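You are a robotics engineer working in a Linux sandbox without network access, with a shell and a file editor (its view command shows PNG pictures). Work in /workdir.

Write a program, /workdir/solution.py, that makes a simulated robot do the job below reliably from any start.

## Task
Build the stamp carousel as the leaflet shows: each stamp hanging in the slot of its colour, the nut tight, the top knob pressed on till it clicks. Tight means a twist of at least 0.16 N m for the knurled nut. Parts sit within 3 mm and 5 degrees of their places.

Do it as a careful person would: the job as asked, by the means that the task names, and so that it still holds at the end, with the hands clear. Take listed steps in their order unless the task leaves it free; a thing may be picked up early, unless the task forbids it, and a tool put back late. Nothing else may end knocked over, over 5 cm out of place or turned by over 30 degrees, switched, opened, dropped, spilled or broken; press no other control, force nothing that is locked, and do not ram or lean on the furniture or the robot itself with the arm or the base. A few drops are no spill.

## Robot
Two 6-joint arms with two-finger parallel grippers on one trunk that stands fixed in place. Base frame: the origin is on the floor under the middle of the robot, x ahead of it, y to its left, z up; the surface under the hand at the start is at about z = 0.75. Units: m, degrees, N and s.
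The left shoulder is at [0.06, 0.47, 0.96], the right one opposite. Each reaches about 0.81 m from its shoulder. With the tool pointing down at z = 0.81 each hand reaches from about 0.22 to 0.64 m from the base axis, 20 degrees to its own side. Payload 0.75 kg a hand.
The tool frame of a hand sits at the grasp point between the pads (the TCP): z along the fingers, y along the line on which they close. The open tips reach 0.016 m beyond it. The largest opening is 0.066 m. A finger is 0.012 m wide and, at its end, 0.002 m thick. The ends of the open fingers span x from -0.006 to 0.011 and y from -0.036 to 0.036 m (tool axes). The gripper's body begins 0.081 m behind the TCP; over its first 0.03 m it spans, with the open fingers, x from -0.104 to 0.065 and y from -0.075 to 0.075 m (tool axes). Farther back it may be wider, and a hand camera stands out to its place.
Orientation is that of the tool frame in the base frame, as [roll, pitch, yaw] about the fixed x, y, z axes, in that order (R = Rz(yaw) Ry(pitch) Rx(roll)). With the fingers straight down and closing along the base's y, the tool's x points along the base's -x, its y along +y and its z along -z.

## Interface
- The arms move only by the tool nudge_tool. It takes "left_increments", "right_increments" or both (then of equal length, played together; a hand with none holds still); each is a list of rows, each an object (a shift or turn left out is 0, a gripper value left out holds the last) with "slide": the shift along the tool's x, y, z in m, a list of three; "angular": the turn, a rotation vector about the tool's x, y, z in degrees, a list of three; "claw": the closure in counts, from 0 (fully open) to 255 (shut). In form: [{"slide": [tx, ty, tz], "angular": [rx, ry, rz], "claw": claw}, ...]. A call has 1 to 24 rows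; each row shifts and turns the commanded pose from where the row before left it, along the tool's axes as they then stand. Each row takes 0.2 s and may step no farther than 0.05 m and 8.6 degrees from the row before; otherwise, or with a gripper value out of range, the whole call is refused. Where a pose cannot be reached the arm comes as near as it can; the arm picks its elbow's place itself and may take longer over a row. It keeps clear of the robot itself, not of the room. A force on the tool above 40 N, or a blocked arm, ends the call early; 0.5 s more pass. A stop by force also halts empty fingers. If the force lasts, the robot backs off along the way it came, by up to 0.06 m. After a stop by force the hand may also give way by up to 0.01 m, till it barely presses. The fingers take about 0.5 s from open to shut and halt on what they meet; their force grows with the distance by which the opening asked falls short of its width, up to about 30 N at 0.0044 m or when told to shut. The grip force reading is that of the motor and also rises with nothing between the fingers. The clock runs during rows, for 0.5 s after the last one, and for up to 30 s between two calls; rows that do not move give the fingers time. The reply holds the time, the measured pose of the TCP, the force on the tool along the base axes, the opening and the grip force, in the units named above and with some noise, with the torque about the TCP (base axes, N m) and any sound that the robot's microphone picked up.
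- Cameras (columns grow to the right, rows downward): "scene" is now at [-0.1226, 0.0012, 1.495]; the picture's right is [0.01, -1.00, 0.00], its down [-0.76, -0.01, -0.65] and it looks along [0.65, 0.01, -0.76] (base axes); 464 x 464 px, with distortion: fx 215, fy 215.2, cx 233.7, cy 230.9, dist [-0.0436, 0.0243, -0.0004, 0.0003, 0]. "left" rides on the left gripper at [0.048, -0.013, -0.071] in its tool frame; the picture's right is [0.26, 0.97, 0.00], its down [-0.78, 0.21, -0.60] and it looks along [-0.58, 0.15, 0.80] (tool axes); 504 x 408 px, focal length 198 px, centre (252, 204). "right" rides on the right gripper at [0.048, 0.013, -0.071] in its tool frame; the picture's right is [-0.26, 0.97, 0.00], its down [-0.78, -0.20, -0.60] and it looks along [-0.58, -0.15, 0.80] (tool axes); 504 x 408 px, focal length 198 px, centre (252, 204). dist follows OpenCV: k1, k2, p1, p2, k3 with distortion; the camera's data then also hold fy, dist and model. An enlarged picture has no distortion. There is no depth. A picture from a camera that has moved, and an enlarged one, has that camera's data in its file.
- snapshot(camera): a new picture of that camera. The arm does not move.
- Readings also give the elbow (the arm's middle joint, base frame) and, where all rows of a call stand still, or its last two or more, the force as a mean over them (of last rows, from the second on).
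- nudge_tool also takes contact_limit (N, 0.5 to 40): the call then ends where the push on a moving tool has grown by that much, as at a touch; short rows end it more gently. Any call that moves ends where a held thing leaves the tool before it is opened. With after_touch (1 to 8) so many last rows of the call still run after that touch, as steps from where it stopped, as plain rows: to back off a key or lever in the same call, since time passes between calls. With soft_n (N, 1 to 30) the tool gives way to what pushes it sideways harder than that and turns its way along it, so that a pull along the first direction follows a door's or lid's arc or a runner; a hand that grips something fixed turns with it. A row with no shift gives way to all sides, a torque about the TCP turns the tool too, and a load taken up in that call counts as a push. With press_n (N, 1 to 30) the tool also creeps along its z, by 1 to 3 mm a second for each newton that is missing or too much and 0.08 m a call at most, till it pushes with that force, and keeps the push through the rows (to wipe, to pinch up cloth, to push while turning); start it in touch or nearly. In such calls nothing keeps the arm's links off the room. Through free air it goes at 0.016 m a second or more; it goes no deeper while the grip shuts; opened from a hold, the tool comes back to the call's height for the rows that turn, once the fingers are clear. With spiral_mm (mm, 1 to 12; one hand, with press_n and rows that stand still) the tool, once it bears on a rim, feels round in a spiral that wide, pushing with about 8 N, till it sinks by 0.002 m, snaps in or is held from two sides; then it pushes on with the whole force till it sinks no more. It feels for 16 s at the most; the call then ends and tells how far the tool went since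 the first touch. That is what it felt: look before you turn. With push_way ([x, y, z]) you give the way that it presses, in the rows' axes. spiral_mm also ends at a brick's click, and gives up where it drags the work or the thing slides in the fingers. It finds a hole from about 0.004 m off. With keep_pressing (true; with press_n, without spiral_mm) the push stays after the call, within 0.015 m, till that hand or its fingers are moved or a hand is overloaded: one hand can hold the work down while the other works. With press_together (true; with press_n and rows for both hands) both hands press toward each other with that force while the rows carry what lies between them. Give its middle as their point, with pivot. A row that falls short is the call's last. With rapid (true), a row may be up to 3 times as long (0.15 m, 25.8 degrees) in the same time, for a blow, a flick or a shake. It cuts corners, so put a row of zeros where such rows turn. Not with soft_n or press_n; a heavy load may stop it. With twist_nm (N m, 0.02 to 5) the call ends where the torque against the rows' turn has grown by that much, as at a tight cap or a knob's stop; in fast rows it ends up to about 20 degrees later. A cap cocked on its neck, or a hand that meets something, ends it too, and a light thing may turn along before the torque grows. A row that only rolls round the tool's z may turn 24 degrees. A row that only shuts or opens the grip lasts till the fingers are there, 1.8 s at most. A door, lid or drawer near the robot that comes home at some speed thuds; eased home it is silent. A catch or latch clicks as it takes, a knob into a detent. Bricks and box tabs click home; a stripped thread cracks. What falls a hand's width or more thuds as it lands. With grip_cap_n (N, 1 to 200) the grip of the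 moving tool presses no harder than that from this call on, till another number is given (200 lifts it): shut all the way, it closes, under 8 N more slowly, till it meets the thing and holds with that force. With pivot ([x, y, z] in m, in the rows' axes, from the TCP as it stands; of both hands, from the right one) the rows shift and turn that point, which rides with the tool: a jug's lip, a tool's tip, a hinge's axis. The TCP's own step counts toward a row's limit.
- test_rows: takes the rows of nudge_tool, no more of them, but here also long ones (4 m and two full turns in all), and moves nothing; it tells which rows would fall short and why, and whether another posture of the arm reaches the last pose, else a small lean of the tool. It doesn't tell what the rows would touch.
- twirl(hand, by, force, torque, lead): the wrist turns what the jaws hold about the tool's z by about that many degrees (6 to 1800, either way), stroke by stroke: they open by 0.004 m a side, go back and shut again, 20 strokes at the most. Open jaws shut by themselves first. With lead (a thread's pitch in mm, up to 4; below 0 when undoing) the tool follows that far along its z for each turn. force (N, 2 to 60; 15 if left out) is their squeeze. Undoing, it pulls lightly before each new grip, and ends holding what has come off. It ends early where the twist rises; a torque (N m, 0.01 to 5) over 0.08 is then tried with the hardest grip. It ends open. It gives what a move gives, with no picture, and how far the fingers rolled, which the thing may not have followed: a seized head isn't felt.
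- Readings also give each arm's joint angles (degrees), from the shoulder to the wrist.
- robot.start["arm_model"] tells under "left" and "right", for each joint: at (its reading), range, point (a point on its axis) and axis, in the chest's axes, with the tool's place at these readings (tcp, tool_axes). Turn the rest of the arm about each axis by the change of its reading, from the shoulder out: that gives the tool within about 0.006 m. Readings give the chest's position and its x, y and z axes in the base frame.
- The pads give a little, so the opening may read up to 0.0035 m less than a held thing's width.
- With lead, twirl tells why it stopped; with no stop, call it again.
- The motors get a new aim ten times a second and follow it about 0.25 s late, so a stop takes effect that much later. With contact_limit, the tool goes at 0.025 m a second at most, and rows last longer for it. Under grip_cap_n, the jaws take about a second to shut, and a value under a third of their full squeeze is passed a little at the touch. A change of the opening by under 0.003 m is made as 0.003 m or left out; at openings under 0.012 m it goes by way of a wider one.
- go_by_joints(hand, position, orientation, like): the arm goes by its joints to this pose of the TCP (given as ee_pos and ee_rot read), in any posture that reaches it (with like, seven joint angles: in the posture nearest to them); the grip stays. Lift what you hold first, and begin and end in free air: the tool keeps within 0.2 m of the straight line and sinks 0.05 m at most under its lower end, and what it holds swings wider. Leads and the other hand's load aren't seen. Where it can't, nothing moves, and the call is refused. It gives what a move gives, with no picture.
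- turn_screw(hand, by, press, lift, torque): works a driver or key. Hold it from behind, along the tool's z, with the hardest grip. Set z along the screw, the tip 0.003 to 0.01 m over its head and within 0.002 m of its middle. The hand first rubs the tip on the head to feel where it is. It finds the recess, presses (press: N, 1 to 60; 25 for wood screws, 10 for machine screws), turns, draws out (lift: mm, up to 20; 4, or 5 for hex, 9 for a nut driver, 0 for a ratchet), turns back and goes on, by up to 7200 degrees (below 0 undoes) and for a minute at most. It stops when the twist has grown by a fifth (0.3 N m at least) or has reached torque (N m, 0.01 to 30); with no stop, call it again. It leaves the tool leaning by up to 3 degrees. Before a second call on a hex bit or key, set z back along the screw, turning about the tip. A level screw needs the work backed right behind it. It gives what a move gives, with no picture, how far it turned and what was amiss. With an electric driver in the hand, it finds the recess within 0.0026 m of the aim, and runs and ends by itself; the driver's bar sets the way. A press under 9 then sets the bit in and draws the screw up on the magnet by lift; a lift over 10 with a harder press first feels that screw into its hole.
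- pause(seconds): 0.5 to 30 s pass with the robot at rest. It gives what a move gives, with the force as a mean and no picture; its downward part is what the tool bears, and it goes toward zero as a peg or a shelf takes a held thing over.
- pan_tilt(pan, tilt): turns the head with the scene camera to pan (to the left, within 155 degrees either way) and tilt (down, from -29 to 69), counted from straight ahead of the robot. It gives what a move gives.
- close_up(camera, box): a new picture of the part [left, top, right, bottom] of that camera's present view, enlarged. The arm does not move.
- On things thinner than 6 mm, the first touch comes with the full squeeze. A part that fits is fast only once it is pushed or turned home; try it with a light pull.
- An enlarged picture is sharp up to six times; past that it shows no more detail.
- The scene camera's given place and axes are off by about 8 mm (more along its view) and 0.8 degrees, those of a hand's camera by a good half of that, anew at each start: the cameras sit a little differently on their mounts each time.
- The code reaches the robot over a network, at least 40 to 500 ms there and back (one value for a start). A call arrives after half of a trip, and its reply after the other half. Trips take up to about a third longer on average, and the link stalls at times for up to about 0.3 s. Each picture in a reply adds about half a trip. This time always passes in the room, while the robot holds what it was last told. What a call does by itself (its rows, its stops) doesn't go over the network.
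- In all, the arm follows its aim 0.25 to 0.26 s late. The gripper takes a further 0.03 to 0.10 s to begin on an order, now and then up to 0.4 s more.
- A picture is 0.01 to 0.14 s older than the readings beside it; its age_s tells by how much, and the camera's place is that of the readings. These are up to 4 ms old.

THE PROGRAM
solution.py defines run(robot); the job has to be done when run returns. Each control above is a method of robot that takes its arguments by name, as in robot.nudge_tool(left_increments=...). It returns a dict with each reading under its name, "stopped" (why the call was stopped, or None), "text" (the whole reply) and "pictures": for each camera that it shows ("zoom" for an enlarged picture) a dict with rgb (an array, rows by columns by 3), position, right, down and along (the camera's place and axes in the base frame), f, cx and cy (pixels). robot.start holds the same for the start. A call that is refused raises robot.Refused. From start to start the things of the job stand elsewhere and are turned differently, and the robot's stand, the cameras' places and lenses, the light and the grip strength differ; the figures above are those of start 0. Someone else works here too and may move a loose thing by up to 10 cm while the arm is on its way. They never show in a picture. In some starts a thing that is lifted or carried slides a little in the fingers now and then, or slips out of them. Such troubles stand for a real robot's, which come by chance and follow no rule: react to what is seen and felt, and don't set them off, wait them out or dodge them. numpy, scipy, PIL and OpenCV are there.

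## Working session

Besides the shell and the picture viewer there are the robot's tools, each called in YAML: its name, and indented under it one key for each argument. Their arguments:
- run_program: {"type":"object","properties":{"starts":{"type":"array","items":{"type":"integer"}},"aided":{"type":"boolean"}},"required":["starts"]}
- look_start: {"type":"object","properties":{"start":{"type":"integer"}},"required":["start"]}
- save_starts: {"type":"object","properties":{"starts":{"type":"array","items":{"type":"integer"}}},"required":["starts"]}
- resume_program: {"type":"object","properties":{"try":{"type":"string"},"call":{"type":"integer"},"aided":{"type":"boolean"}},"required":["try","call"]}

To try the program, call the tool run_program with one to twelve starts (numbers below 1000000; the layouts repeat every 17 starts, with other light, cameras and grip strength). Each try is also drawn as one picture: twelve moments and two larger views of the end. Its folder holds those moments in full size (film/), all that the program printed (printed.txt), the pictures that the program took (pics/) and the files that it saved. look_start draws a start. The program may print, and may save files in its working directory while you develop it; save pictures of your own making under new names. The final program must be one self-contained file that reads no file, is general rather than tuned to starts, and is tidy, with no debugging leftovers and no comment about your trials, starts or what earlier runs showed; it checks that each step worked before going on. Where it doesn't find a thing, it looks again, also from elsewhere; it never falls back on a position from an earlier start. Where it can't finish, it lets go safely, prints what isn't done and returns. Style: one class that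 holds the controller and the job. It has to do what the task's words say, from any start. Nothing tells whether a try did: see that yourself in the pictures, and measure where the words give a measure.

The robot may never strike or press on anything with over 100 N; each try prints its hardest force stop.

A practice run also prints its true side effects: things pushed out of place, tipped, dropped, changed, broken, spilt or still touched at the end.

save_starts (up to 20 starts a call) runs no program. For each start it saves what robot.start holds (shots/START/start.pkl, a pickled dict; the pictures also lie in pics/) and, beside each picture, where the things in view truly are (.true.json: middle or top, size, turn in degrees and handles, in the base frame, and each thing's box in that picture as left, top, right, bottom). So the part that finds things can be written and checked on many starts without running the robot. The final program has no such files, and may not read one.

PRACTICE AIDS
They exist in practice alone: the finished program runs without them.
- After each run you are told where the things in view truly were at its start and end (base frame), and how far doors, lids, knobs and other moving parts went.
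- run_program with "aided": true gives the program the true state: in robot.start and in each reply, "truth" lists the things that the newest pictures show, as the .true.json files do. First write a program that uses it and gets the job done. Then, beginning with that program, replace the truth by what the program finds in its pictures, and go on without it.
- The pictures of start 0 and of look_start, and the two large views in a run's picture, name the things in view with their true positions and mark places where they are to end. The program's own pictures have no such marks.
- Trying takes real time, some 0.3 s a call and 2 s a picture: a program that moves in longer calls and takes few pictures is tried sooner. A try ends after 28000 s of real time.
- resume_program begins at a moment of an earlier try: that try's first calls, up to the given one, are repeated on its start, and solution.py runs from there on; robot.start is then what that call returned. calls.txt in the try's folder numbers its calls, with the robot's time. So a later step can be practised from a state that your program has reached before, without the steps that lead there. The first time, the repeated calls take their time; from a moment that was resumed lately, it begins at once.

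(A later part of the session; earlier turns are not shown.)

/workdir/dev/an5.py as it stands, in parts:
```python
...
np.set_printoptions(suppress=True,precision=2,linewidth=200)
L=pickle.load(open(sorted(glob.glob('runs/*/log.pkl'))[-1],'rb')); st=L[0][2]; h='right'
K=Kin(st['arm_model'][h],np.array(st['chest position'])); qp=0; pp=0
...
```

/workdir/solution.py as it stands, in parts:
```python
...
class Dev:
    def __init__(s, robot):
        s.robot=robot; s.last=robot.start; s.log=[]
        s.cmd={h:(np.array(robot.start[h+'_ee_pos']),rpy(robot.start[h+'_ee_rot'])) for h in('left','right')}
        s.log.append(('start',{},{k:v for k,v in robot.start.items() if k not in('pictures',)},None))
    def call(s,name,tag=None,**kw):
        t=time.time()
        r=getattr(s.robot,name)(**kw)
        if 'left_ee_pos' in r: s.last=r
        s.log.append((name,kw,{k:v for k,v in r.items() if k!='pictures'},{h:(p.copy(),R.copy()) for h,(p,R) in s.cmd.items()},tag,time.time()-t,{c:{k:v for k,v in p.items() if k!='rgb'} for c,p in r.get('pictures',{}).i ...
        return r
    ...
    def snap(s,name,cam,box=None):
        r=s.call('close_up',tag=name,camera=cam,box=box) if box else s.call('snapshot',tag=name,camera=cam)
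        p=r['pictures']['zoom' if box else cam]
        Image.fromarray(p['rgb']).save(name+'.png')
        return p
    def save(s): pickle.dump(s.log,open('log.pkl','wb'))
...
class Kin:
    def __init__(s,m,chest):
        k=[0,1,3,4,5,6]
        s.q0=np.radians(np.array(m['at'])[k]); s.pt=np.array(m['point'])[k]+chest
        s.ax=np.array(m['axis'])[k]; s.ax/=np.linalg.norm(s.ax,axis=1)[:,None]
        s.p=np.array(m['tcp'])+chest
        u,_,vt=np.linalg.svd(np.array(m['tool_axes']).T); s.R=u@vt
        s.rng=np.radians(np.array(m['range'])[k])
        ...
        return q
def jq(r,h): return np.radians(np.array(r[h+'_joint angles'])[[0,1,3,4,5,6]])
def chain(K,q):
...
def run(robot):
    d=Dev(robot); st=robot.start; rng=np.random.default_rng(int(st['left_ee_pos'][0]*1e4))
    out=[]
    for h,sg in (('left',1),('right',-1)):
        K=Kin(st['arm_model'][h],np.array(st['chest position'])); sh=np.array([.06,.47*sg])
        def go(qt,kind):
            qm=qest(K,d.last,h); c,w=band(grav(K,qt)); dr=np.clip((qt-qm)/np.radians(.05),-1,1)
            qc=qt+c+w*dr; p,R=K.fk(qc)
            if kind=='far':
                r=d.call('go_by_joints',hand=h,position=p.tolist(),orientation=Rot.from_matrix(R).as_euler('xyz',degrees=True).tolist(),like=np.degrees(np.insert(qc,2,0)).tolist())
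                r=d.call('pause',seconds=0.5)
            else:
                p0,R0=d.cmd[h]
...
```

View /workdir/pics/a.png

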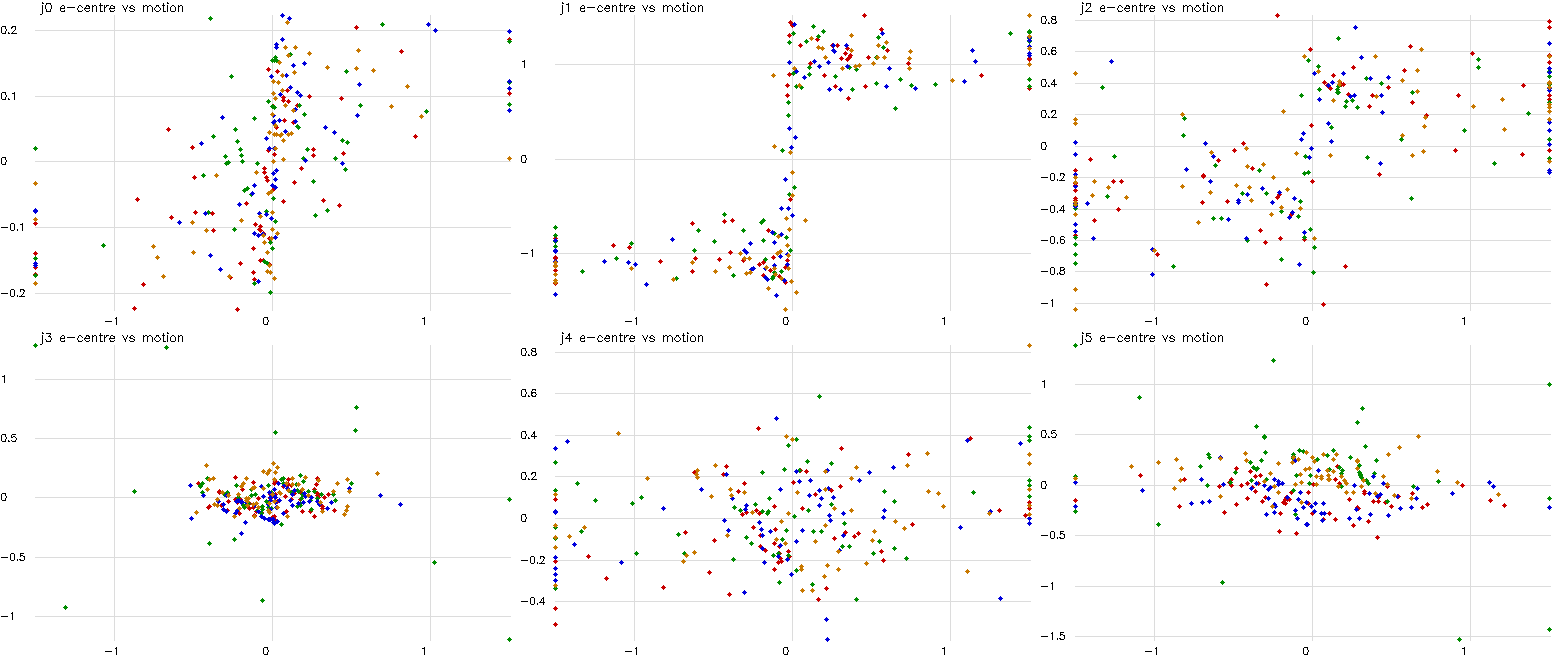

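```bash
mkdir -p /workdir/dev/src; cd /workdir/dev/src; df -h /workdir | tail -1
cat > 00_head.py <<'E'
"""Builds the stamp carousel with two soft arms, guided by their cameras.

The cameras and arms are calibrated against the parts first. Every part is then
found by fitting its outline to the pictures, picked up, checked in the hand,
put in its place and checked there.
"""
from types import SimpleNamespace as Record

import cv2
import numpy as np
from scipy.optimize import linear_sum_assignment
from scipy.spatial.transform import Rotation

MM = 1e-3
DEG = np.pi / 180
UP = np.array([0.0, 0.0, 1.0])


class StampCarousel:
    """The controller of the robot and the job."""

    DESK = 0.750
    TRAY = 0.755
    # Round parts in mm: cylinders (radius, bottom, top, fillet) and circles on them (radius, height).
    PARTS = {
        "stamp": ([(14, 0, 13, 0.5), (4.25, 16, 35, 0), (10, 35, 52, 1.5)], [(6.5, 52)]),
        "cap": ([(10, -17, 0, 1.5)], [(6.5, 0)]),
        "dot": ([], [(7, 0)]),
        "short sleeve": ([(9, 0, 37, 0.5)], [(5, 37)]),
        "long sleeve": ([(9, 0, 51, 0.5)], [(5, 51)]),
        "washer": ([(10, 0, 8, 0.3)], [(4.5, 8)]),
        "nut": ([(13.5, 0, 10, 0.3)], [(4, 10)]),
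        "knob": ([(12, 0, 24, 9)], [(9.5, 24)]),
        "foot": ([(61, 0, 8, 1), (4, 8, 178, 0.8)], []),
        "large disc": ([(14.5, 6, 19, 0.5)], [(4.7, 19)]),
        "small disc": ([(14.5, 6, 19, 0.5)], [(4.7, 19)]),
    }
    # Radii in mm of a disc's rim, of the seats in its slots and of the ring of dots, the dots' own
    # radius, and the slots' colours, anticlockwise from above.
    DISCS = {
        "large disc": Record(rim=76.5, seat=61.3, ring=40.4, dot=7.5,
                             colours=("red", "orange", "yellow", "green", "blue", "purple")),
        "small disc": Record(rim=61, seat=46.2, ring=27, dot=6.6,
                             colours=("pink", "teal", "white", "brown", "gray", "black")),
    }
    PLATE = 6
    SLOT = 5.2

    def __init__(self, robot):
        self.robot = robot
        self.state = robot.start
        self.shapes = {kind: self.make_shape(kind) for kind in self.PARTS}
        self.arms = [self.make_arm(name) for name in ("left", "right")]
        self.left, self.right = self.arms
        self.head = Record(name="scene", errors=np.zeros(6),
                           spread=np.r_[[10 * MM] * 3, [1 * DEG] * 3])
        self.things = {}
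E
cat > 10_kin.py <<'E'

    # ------------------------------------------------------------------ kinematics

    @staticmethod
    def spin(vector):
        return cv2.Rodrigues(np.asarray(vector, float))[0]

    @staticmethod
    def angle_of(matrix):
        return cv2.Rodrigues(np.ascontiguousarray(matrix))[0].ravel()

    @staticmethod
    def unit(vectors):
        return vectors / np.maximum(np.linalg.norm(vectors, axis=-1, keepdims=True), 1e-12)

    @staticmethod
    def frame(columns):
        u, _, vt = np.linalg.svd(np.array(columns, float).T)
        return u @ vt

    @staticmethod
    def cross(a, b):
        first, second = [1, 2, 0], [2, 0, 1]
        return a[..., first] * b[..., second] - a[..., second] * b[..., first]

    def make_arm(self, name):
        start = self.robot.start
        model, chest = start["arm_model"][name], np.array(start["chest position"])
        joints = [0, 1, 3, 4, 5, 6]
        arm = Record(
            name=name, joints=joints, held=None, command=None,
            zero=np.radians(model["at"])[joints], limits=np.radians(model["range"])[joints],
            points=np.array(model["point"])[joints] + chest, axes=self.unit(np.array(model["axis"])[joints]),
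            tcp=np.array(model["tcp"]) + chest, tool=self.frame(model["tool_axes"]),
            # Joint offsets, bending of three joints under their load, shift and turn of the camera.
            errors=np.zeros(15),
            spread=np.r_[[2 * DEG] * 6, [0.1 * DEG, 0.2 * DEG, 1 * DEG], [4 * MM] * 3, [0.5 * DEG] * 3])
        arm.shoulder = arm.points[1]
        self.read(arm)
        position, rotation = self.reading(arm)
        picture = start["pictures"][name]
        arm.mount = (rotation.T @ (picture["position"] - position),
                     rotation.T @ self.frame([picture[key] for key in ("right", "down", "along")]))
        return arm

    def chain(self, arm, q):
        """The tool's pose at these joint angles, with each joint's axis and a point on it."""
        rotation, shift = np.eye(3), np.zeros(3)
        axes, points = np.empty((6, 3)), np.empty((6, 3))
        for j in range(6):
            axes[j], points[j] = rotation @ arm.axes[j], rotation @ arm.points[j] + shift
            rotation = rotation @ self.spin(arm.axes[j] * (q[j] - arm.zero[j]))
            shift = points[j] - rotation @ arm.points[j]
        return rotation @ arm.tcp + shift, rotation @ arm.tool, axes, points

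    def jacobian(self, point, axes, points):
        return np.vstack([self.cross(axes, point - points).T, axes.T])

    def load(self, arm, q):
        """The torque of the arm's weight on each joint, in N m."""
        _, rotation, axes, points = self.chain(arm, q)
        weights = np.array([7.85, 7.36, 8.34])
        centres = np.array([0.3 * points[1] + 0.7 * points[2], (points[2] + points[4]) / 2,
                            points[4] + 0.08 * rotation[:, 2]])
        torque = np.zeros(6)
        for first, j in enumerate((1, 2, 4)):
            lever = weights[first:] @ (centres[first:] - points[j])
            torque[j] = lever[0] * axes[j, 1] - lever[1] * axes[j, 0]
        return torque

    def bend(self, arm, q):
        """How far each link truly lies from its motor's reading."""
        offset = arm.errors[:6].copy()
        offset[[1, 2, 4]] += arm.errors[6:9] * self.load(arm, q)[[1, 2, 4]]
        return offset

    def tool(self, arm, q=None):
        """The calibrated pose of the tool."""
        q = arm.q if q is None else q
        return self.chain(arm, q + self.bend(arm, q))[:2]

    def reading(self, arm):
        return (np.array(self.state[arm.name + "_ee_pos"]),
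                Rotation.from_euler("xyz", self.state[arm.name + "_ee_rot"], degrees=True).as_matrix())

    def joints_at(self, arm, position, rotation, near):
        """Joint angles close to near that match a pose of the readings."""
        now, turned, axes, points = self.chain(arm, near)
        weight = np.repeat([1 / (0.1 * MM), 1 / (0.04 * DEG)], 3)
        system = self.jacobian(now, axes, points) * weight[:, None]
        miss = np.r_[position - now, self.angle_of(rotation @ turned.T)] * weight
        return near + np.linalg.solve(system.T @ system + np.eye(6) / (0.15 * DEG) ** 2, system.T @ miss)

    def read(self, arm):
        coarse = np.radians(self.state[arm.name + "_joint angles"])[arm.joints]
        arm.q = self.joints_at(arm, *self.reading(arm), coarse)
        arm.width = self.state[arm.name + "_width"]
E
cat > 30_vision.py <<'E'

    # ------------------------------------------------------------------ pictures

    def make_view(self, eye, picture):
        view = Record(eye=eye, levels=[picture["rgb"]], maps={}, f=picture["f"],
                      centre=np.array([picture["cx"], picture["cy"]]),
                      given=(np.array(picture["position"]),
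                             self.frame([picture[key] for key in ("right", "down", "along")])))
        if eye is not self.head:
            rotation = view.given[1] @ eye.mount[1].T
            view.q = self.joints_at(eye, view.given[0] - rotation @ eye.mount[0], rotation, eye.q)
            view.width = eye.width
        self.place_camera(view)
        return view

    def place_camera(self, view):
        eye = view.eye
        if eye is self.head:
            view.tool, mount = (np.zeros(3), np.eye(3)), view.given
        else:
            view.tool, mount = self.tool(eye, view.q), eye.mount
        view.position = view.tool[0] + view.tool[1] @ (mount[0] + eye.errors[-6:-3])
        view.rotation = view.tool[1] @ self.spin(eye.errors[-3:]) @ mount[1]

    @staticmethod
    def project(view, points):
        local = (points - view.position) @ view.rotation
        return view.centre + view.f * local[..., :2] / np.maximum(local[..., 2:], 1e-3)

    def look(self, eye, point=None, size=None):
        """A new picture; with a point, enlarged so that it shows size metres around it."""
        if point is None:
            return self.make_view(eye, self.robot.snapshot(camera=eye.name)["pictures"][eye.name])
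        whole = self.make_view(eye, self.robot.start["pictures"][eye.name]) if eye is self.head else Record(
            eye=eye, q=eye.q, f=eye.lens.f, centre=eye.lens.centre, levels=eye.lens.levels)
        self.place_camera(whole)
        extent = np.array(whole.levels[0].shape[1::-1])
        corners = self.project(whole, point + size * np.vstack([np.eye(3), -np.eye(3)]))
        part = np.clip(np.max(np.ptp(corners, axis=0) / extent), 1 / 6, 1)
        middle = (corners.min(axis=0) + corners.max(axis=0)) / 2
        corner = np.clip(middle - part * extent / 2, 0, (1 - part) * extent)
        box = [int(round(value)) for value in np.r_[corner, corner + part * extent]]
        return self.make_view(eye, self.robot.close_up(camera=eye.name, box=box)["pictures"]["zoom"])

    @staticmethod
    def layer(view, level):
        """The smoothed picture at 1 / 2**level of its size, and the size of its grain."""
        if ("layer", level) not in view.maps:
            image = view.levels[0].astype(np.float32)
            if level:
                image = cv2.resize(image, None, fx=0.5 ** level, fy=0.5 ** level, interpolation=cv2.INTER_AREA)
            image = cv2.GaussianBlur(image, (0, 0), 0.7)
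            grain = np.median(np.linalg.norm(image[::3, 2::3] - image[::3, :-2:3], axis=2)) / 2
            view.maps["layer", level] = image, 1.5 * grain + 0.5
        return view.maps["layer", level]

    def grain_map(self, view, level):
        """Strength and doubled direction of the picture's edges, as one complex number a pixel."""
        if ("edges", level) not in view.maps:
            image, grain = self.layer(view, level)
            slope = (cv2.Sobel(image, cv2.CV_32F, 1, 0) + 1j * cv2.Sobel(image, cv2.CV_32F, 0, 1)) / 8
            edges = (slope ** 2).sum(axis=2) / ((np.abs(slope) ** 2).sum(axis=2) + grain ** 2)
            edges[[0, -1]] = edges[:, [0, -1]] = 0
            view.maps["edges", level] = edges.astype(np.complex64)
        return view.maps["edges", level]

    def colour_at(self, view, points):
        """The median colour at these points, or None if most of them are out of sight."""
        seen = self.in_sight(view, points)
        if seen.mean() < 0.4:
            return None
        column, row = self.project(view, points[seen]).astype(int).T
        return np.median(view.levels[0][row, column], axis=0) + 1

    # ------------------------------------------------------------------ outlines

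    @staticmethod
    def circle(radius, height, spacing=1.2 * MM, centre=(0, 0), span=(0, 2 * np.pi)):
        count = int(np.clip(radius * (span[1] - span[0]) / spacing, 6, 90))
        angle = span[0] + (np.arange(count) + 0.5) * (span[1] - span[0]) / count
        cos, sin, zero = np.cos(angle), np.sin(angle), np.zeros(count)
        return (np.c_[centre[0] + radius * cos, centre[1] + radius * sin, zero + height],
                np.c_[-sin, cos, zero])

    def make_shape(self, kind):
        solids, rings = (np.array(part, float) * MM for part in self.PARTS[kind])
        curves = [self.circle(*ring) for ring in rings]
        if kind in self.DISCS:
            disc, top = self.DISCS[kind], self.PLATE * MM
            rim, seat, slot = disc.rim * MM, disc.seat * MM, self.SLOT * MM
            along = np.linspace(seat + MM, rim - 4 * MM, 4)
            petal = [self.circle(rim, top, 5 * MM, span=(9 * MM / rim, np.pi / 3 - 9 * MM / rim)),
                     self.circle(disc.dot * MM, top, 2.5 * MM, (disc.ring * MM, 0)),
                     self.circle(slot, top, 2.5 * MM, (seat, 0), (np.pi / 2, 1.5 * np.pi))]
            petal += [(np.c_[along, [side] * 4, [top] * 4], np.tile([1.0, 0, 0], (4, 1))) for side in (-slot, slot)]
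            for k in range(6):
                turn = self.spin(UP * k * np.pi / 3).T
                curves += [(points @ turn, tangents @ turn) for points, tangents in petal]
        return Record(solids=solids.reshape(-1, 4), curves=curves,
                      radius=self.DISCS[kind].rim * MM if kind in self.DISCS else
                      max(solids[:, 0]) if len(solids) else rings[0, 0],
                      height=solids[:, 2].max() if len(solids) else 0.0)

    @staticmethod
    def behind(points, eye, solids):
        """Which of the points one of these cylinders hides from the eye."""
        ray = eye - points
        rise = np.where(np.abs(ray[:, 2]) < 1e-9, 1e-9, ray[:, 2])
        nearest = -(points[:, :2] * ray[:, :2]).sum(axis=1) / np.maximum((ray[:, :2] ** 2).sum(axis=1), 1e-12)
        hidden = np.zeros(len(points), bool)
        for radius, bottom, top, fillet in solids:
            inset = 0.1 * MM + 0.32 * fillet
            enter, leave = np.sort([(bottom + inset - points[:, 2]) / rise, (top - inset - points[:, 2]) / rise], axis=0)
            enter, leave = np.maximum(enter, 0), np.minimum(leave, 1)
            closest = points[:, :2] + np.clip(nearest, enter, leave)[:, None] * ray[:, :2]
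            hidden |= (enter < leave) & (np.linalg.norm(closest, axis=1) < radius - inset)
        return hidden

    def outline(self, shape, eye):
        """Points and tangents of the edges that an eye sees of a shape, all in the shape's axes."""
        curves = list(shape.curves)
        bearing, distance = np.arctan2(eye[1], eye[0]), np.hypot(eye[0], eye[1])
        for radius, bottom, top, fillet in shape.solids:
            for height, facing in ((bottom + fillet, -1), (top - fillet, 1)):
                points, tangents = self.circle(radius - fillet, height, 1.5 * MM * (1 - fillet / radius))
                outward = self.cross(tangents, UP)
                normal = self.unit(self.cross(tangents, eye - points))
                normal *= np.sign((normal * (outward + facing * UP)).sum(axis=1))[:, None]
                rim = ((normal * outward).sum(axis=1) >= 0) & (normal[:, 2] * facing >= 0)
                normal[~rim] = self.unit(outward + facing * UP)[~rim]
                keep = rim | (facing > 0 and fillet < MM)
                curves.append(((points + fillet * normal)[keep], tangents[keep]))
            if distance > 1.2 * radius:
                count = int(np.clip((top - bottom - 2 * fillet) * distance / np.linalg.norm(eye) / (1.5 * MM), 1, 45))
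                heights = np.linspace(bottom + fillet, top - fillet, count + 2)[1:-1]
                for side in bearing + np.array([-1, 1]) * np.arccos(radius / distance):
                    curves.append((np.c_[np.tile(radius * np.array([np.cos(side), np.sin(side)]), (count, 1)), heights],
                                   np.tile(UP, (count, 1))))
        points, tangents = (np.vstack(part) for part in zip(*curves))
        seen = ~self.behind(points, eye, shape.solids)
        return points[seen], tangents[seen]

    def in_sight(self, view, points):
        """Which points lie in the picture and not behind the camera's own fingers."""
        pixels = self.project(view, points)
        seen = np.all((pixels > 3) & (pixels < np.array(view.levels[0].shape[1::-1]) - 3), axis=1)
        seen &= (points - view.position) @ view.rotation[:, 2] > 0.02
        if view.eye is self.head:
            return seen
        eye = (view.position - view.tool[0]) @ view.tool[1]
        ends = (points - view.tool[0]) @ view.tool[1]
        for side in (-1, 1):
            normals = self.FINGER[:, :3] * [1, side, 1]
            bounds = self.FINGER[:, 3] * MM + self.FINGER[:, 1] * view.width / 2
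            room, speed = bounds - normals @ eye, (ends - eye) @ normals.T
            reach = room / np.where(np.abs(speed) < 1e-9, 1e-9, speed)
            enter = np.where(speed < 0, reach, 0).max(axis=1)
            leave = np.where(speed >= 0, reach, 1).min(axis=1)
            seen &= enter >= np.minimum(leave, 1)
        return seen

    def contour(self, view, thing):
        """The thing's visible edge points, and the direction in which each is measured."""
        points, tangents = self.outline(self.shapes[thing.kind], (view.position - thing.position) @ thing.rotation)
        points = thing.position + points @ thing.rotation.T
        across = self.unit(self.cross(points - view.position, tangents @ thing.rotation.T))
        return points, across

    def edges(self, view, thing, reach):
        """Finds the picture's edges within reach of the thing's outline.

        Returns how each moves with the thing's shift and turn, its offset, its strength and the pixel size.
        """
        points, across = self.contour(view, thing)
        seen = self.in_sight(view, points)
        if seen.sum() < 8:
            return None
        points, across = points[seen], across[seen]
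        normal = (across @ view.rotation)[:, :2]
        pixel = (points - view.position) @ view.rotation[:, 2] * np.linalg.norm(normal, axis=1) / view.f
        normal = self.unit(normal)
        size = np.median(pixel)
        reach = max(reach, 1.6 * size)
        level = int(np.clip(np.log2(reach / size / 3), 0, 3))
        image, grain = self.layer(view, level)
        steps = np.linspace(-1.2, 1.2, 25) * reach
        spots = (self.project(view, points)[:, None] + steps[:, None] * (normal / pixel[:, None])[:, None]) / 2 ** level
        profile = sum(cv2.remap(image, (spots - 0.5 + side * normal[:, None, ::-1] * [1, -1]).astype(np.float32), None,
                                cv2.INTER_CUBIC, borderMode=cv2.BORDER_REPLICATE) for side in (-1, 0, 1)) / 3
        step = steps[1] - steps[0]
        slope = np.linalg.norm(profile[:, 2:] - profile[:, :-2], axis=2) * (pixel * 2 ** level / (2 * step))[:, None]
        before, peak, after = slope[:, :-2], slope[:, 1:-1], slope[:, 2:]
        merit = (peak >= before) * (peak > after) * peak / (peak + 3 * grain) * np.exp(-(steps[2:-2] / reach) ** 2)
        best = np.arange(len(points)), merit.argmax(axis=1)
        before, peak, after = before[best], peak[best], after[best]
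        offset = steps[2:-2][best[1]] + step * np.clip((after - before) / (2 * (2 * peak - before - after) + 1e-9), -1, 1)
        strength = (merit[best] > 0) * peak ** 2 / (peak ** 2 + grain ** 2)
        return np.c_[across, self.cross(points - thing.position, across)], offset, strength, size

    def fit(self, views, thing, shift=(3, 3, 0.5), turn=(0, 0, 0), reaches=(2.0, 1.2, 0.7, 0.6)):
        """A copy of the thing, moved onto its edges. It may shift and turn by about so many mm and degrees."""
        found = Record(**vars(thing))
        doubt = np.r_[np.array(shift) * MM, np.array(turn) * DEG] + 1e-7
        for reach in np.array(reaches) * MM:
            sightings = [edges for edges in (self.edges(view, found, reach) for view in views) if edges]
            if not sightings:
                found.quality = found.support = 0
                return found
            rows, offset, strength = (np.concatenate(part) for part in list(zip(*sightings))[:3])
            pixel = np.concatenate([np.full(len(edges[1]), edges[3]) for edges in sightings])
            moved = np.r_[found.position - thing.position, self.angle_of(found.rotation @ thing.rotation.T)]
            scale, step = np.maximum(0.35 * reach, 0.5 * pixel), np.zeros(6)
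            for _ in range(4):
                weight = strength / (1 + ((offset - rows @ step) / scale) ** 2) ** 2 / (3 * scale) ** 2
                step = np.linalg.solve((rows.T * weight) @ rows + np.diag(doubt ** -2),
                                       rows.T @ (weight * offset) - moved / doubt ** 2)
            found.position, found.rotation = found.position + step[:3], self.spin(step[3:]) @ found.rotation
        found.support = len(offset)
        found.quality = np.mean(strength * np.exp(-0.5 * ((offset - rows @ step) / np.maximum(0.3 * MM, 0.5 * pixel)) ** 2))
        return found

    def evidence(self, view, thing, shifts, step):
        """How well the thing's outline matches the picture at each of these shifts, from -1 to 1."""
        points, across = self.contour(view, thing)
        pick = np.linspace(0, len(points) - 1, min(len(points), 110)).astype(int)
        normal = across[pick] @ view.rotation
        normal = normal[:, 0] - 1j * normal[:, 1]
        local = ((points[pick] - view.position) @ view.rotation).astype(np.float32)
        level = int(np.clip(np.log2(step * view.f / max(local[:, 2].mean(), 0.02)) + 0.2, 0, 3))
        edges = self.grain_map(view, level)
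        moved = (shifts @ view.rotation).astype(np.float32)
        scale = np.float32(view.f / 2 ** level) / np.maximum(local[:, 2] + moved[:, 2:], np.float32(0.02))
        column, row = (np.clip((local[:, k] + moved[:, k:k + 1]) * scale + np.float32(view.centre[k] / 2 ** level),
                               0, edges.shape[1 - k] - 1).astype(np.int32) for k in (0, 1))
        pattern = ((normal / np.abs(normal)) ** 2 / len(pick)).astype(np.complex64)
        return (edges.ravel()[row * edges.shape[1] + column] @ pattern).real

    @staticmethod
    def grid(radius, step):
        line = np.arange(-round(radius / step), round(radius / step) + 1) * step
        return np.stack([*np.meshgrid(line, line, indexing="ij"), np.zeros((len(line),) * 2)], axis=-1)

    @staticmethod
    def make_thing(kind, position, yaw=0.0):
        return Record(kind=kind, position=np.array(position, float),
                      rotation=Rotation.from_rotvec(UP * yaw).as_matrix(), quality=0, support=0)

    def sweep(self, views, kind, low, high, base, count, step=1.5 * MM):
        """The best places for a part of this kind in a rectangle of the desk, best first."""
        shape = self.shapes[kind]
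        distance = min(np.linalg.norm(view.position - np.r_[(low + high) / 2, base]) for view in views)
        patch = self.grid(min(0.09 * distance, np.max(high - low) / 2), step)
        pitch = len(patch) * step
        centres = [np.arange(low[k] + pitch / 2, high[k] + pitch / 2, pitch) for k in (0, 1)]
        scores = np.zeros((len(centres[0]), len(centres[1]), *patch.shape[:2]), np.float32)
        for i, j in np.ndindex(*scores.shape[:2]):
            thing = self.make_thing(kind, [centres[0][i], centres[1][j], base])
            spots = thing.position + patch.reshape(-1, 3) + UP * shape.height / 2
            total, seen = np.zeros(len(spots)), np.zeros(len(spots))
            for view in views:
                inside = self.in_sight(view, spots)
                if inside.any():
                    total[inside] += np.maximum(self.evidence(view, thing, patch.reshape(-1, 3)[inside], step), 0) ** 3
                    seen += inside
            scores[i, j] = np.cbrt(total / np.maximum(seen, 1)).reshape(patch.shape[:2])
        scores = scores.transpose(0, 2, 1, 3).reshape(len(centres[0]) * len(patch), -1)
        origin = np.array([centres[0][0], centres[1][0], base]) + patch[0, 0]
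        places = []
        for _ in range(count):
            i, j = np.unravel_index(scores.argmax(), scores.shape)
            places.append(self.make_thing(kind, origin + [i * step, j * step, 0]))
            places[-1].score = scores[i, j]
            cv2.circle(scores, (int(j), int(i)), int(min(shape.radius, 20 * MM) / step), 0, -1)
        return places
E
cat > /workdir/dev/build.py <<'E'
import glob,sys
def source(): return ''.join(open(f).read() for f in sorted(glob.glob('/workdir/dev/src/[0-9]*.py')))
def load():
    open('/workdir/dev/core.py','w').write(source()); sys.path.insert(0,'/workdir/dev'); import core; return core
if __name__=='__main__':
    s=source()
    if len(sys.argv)>1: s+='\n'+open('/workdir/dev/harness.py').read()+'\n'+open(sys.argv[1]).read()
    compile(s,'solution.py','exec'); open('/workdir/solution.py','w').write(s); print(len(s.splitlines()),'lines')
E
python3 - <<'E'
p='/workdir/dev/src/00_head.py'; s=open(p).read()
s=s.replace("    SLOT = 5.2\n","""    SLOT = 5.2
    # A finger as half spaces (normal in the tool's axes, bound in mm), y counted from its inner face.
    FINGER = np.array([(0, -1, 0, -0.3), (0, 0, 1, 17), (1, 0, 0.36, 16), (-1, 0, 0.36, 12), (0, 1, 0.27, 8)])
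""")
open(p,'w').write(s)
p='/workdir/dev/src/10_kin.py'; s=open(p).read()
s=s.replace("""        return arm

    def chain""","""        arm.lens = self.make_view(arm, picture)
        return arm

    def chain""")
open(p,'w').write(s)
p='/workdir/dev/src/00_head.py'; s=open(p).read()
a='''        self.arms = [self.make_arm(name) for name in ("left", "right")]
        self.left, self.right = self.arms
'''
s=s.replace(a,'').replace("        self.things = {}\n",a+"        self.things = {}\n")
open(p,'w').write(s)
E
cat > /workdir/dev/off.py <<'E'
import sys,pickle,time,json,glob; sys.path.insert(0,'/workdir/dev')
import build; core=build.load()
from core import *
from PIL import Image
np.set_printoptions(suppress=True,precision=2,linewidth=220)
def old(run):
    """job and views from an early exploration run"""
    L=pickle.load(open(run+'/log.pkl','rb')); st=dict(L[0][2]); st['pictures']={}
    for c in('left','right','scene'):
        p=json.load(open(f'{run}/pics/000_{c}.json')); p={k:(np.array(v) if isinstance(v,list) else v) for k,v in p.items()}; p['rgb']=np.array(Image.open(f'{run}/pics/000_{c}.png').convert('RGB')); st['pictures'][c]=p
    J=StampCarousel(Record(start=st)); V={}; T={}
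    for l in L[1:]:
        for t in l[2].get('truth',[]): T[tuple(t['centre'])]=t
        if 'left_ee_pos' in l[2]:
            J.state=l[2]; [J.read(a) for a in J.arms]
        if l[0] in('snapshot','close_up'):
            p=dict(list(l[6].values())[0]); p['rgb']=np.array(Image.open(run+'/'+l[4]+'.png'))
            V[l[4]]=J.make_view({'left':J.left,'right':J.right,'scene':J.head}[l[1]['camera']],p)
    return J,V,list(T.values())
def draw(J,view,things,scale=1,gain=1.0,col=None):
    im=cv2.resize(np.clip(255*(view.levels[0]/255.)**gain,0,255).astype(np.uint8),None,fx=scale,fy=scale,interpolation=cv2.INTER_CUBIC)
    for t in things:
        P,_=J.contour(view,t); ok=J.in_sight(view,P); uv=J.project(view,P)*scale
        for (u,v),o in zip(uv,ok):
            if 0<=u<im.shape[1] and 0<=v<im.shape[0]: im[int(v):int(v)+1,int(u):int(u)+1]=(col or (0,255,0)) if o else (255,0,0)
        if ok.any() and getattr(t,'tag',None): u,v=uv[ok].min(0); cv2.putText(im,t.tag,(int(u),int(v)-2),0,.35,(255,255,0))
    return im
def sheet(ims,cols,f='/workdir/pics/a.png'):
    h=max(i.shape[0] for i in ims); w=max(i.shape[1] for i in ims); o=np.zeros((h*((len(ims)+cols-1)//cols),w*cols,3),np.uint8)
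    for k,i in enumerate(ims): o[k//cols*h:k//cols*h+i.shape[0],k%cols*w:k%cols*w+i.shape[1]]=i
    Image.fromarray(o).save(f)
E
cd /workdir; cat runs/006_start1/pics/000_left.json; cat > dev/t1.py <<'E'
from off import *
ims=[]
for s in (1,3,4,12):
    J,V,T=old(f'runs/006_start{s}'); vs=[V[k] for k in('sz_a','sz_b','sz_f','sz_d')]
    t0=time.time(); C=J.sweep(vs,'stamp',np.array([.18,-.55]),np.array([.68,.2]),.754,18); t1=time.time()
    F=[J.fit(vs,c,(3,3,1)) for c in C]; print(s,round(t1-t0,1),round(time.time()-t1,1),np.array([c.score for c in C]),'\n',np.array([f.quality for f in F]))
    for k,f in enumerate(F): f.tag=str(k)
    ims+=[draw(J,V[k],F,1.1,.7) for k in('sz_a','sz_b')]
sheet(ims,4)
E
python3 dev/t1.py
```

```text
/dev/vda        252G  1.6G   80G   2% /
{"position": [0.2874, 0.1016, 1.0765], "right": [-0.2548, 0.9669, 0.0119], "down": [0.7789, 0.1979, 0.5951], "along": [0.573, 0.1609, -0.8036], "f": 197.6, "cx": 252.0, "cy": 204.0, "age_s": 0.021}1 0.4 0.5 [0.78 0.77 0.76 0.75 0.74 0.73 0.72 0.71 0.69 0.68 0.68 0.55 0.41 0.4  0.39 0.39 0.39 0.37] 
 [0.57 0.56 0.63 0.56 0.63 0.66 0.6  0.65 0.65 0.66 0.6  0.59 0.61 0.52 0.36 0.38 0.52 0.53]
3 0.3 0.5 [0.78 0.74 0.74 0.74 0.7  0.67 0.67 0.66 0.66 0.65 0.56 0.54 0.4  0.38 0.37 0.36 0.35 0.35] 
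 [0.6  0.61 0.66 0.55 0.6  0.59 0.57 0.64 0.59 0.64 0.68 0.58 0.46 0.45 0.44 0.52 0.32 0.54]
4 0.4 0.6 [0.81 0.78 0.78 0.77 0.76 0.76 0.74 0.74 0.66 0.64 0.63 0.62 0.49 0.43 0.38 0.37 0.36 0.35] 
 [0.6  0.63 0.66 0.58 0.64 0.59 0.64 0.57 0.64 0.57 0.63 0.54 0.53 0.53 0.55 0.36 0.59 0.44]
12 0.6 0.6 [0.8  0.78 0.77 0.76 0.75 0.74 0.72 0.67 0.62 0.62 0.61 0.55 0.42 0.4  0.36 0.35 0.34 0.33] 
 [0.67 0.68 0.58 0.6  0.58 0.66 0.66 0.67 0.6  0.66 0.53 0.63 0.51 0.5  0.51 0.48 0.59 0.55]
```

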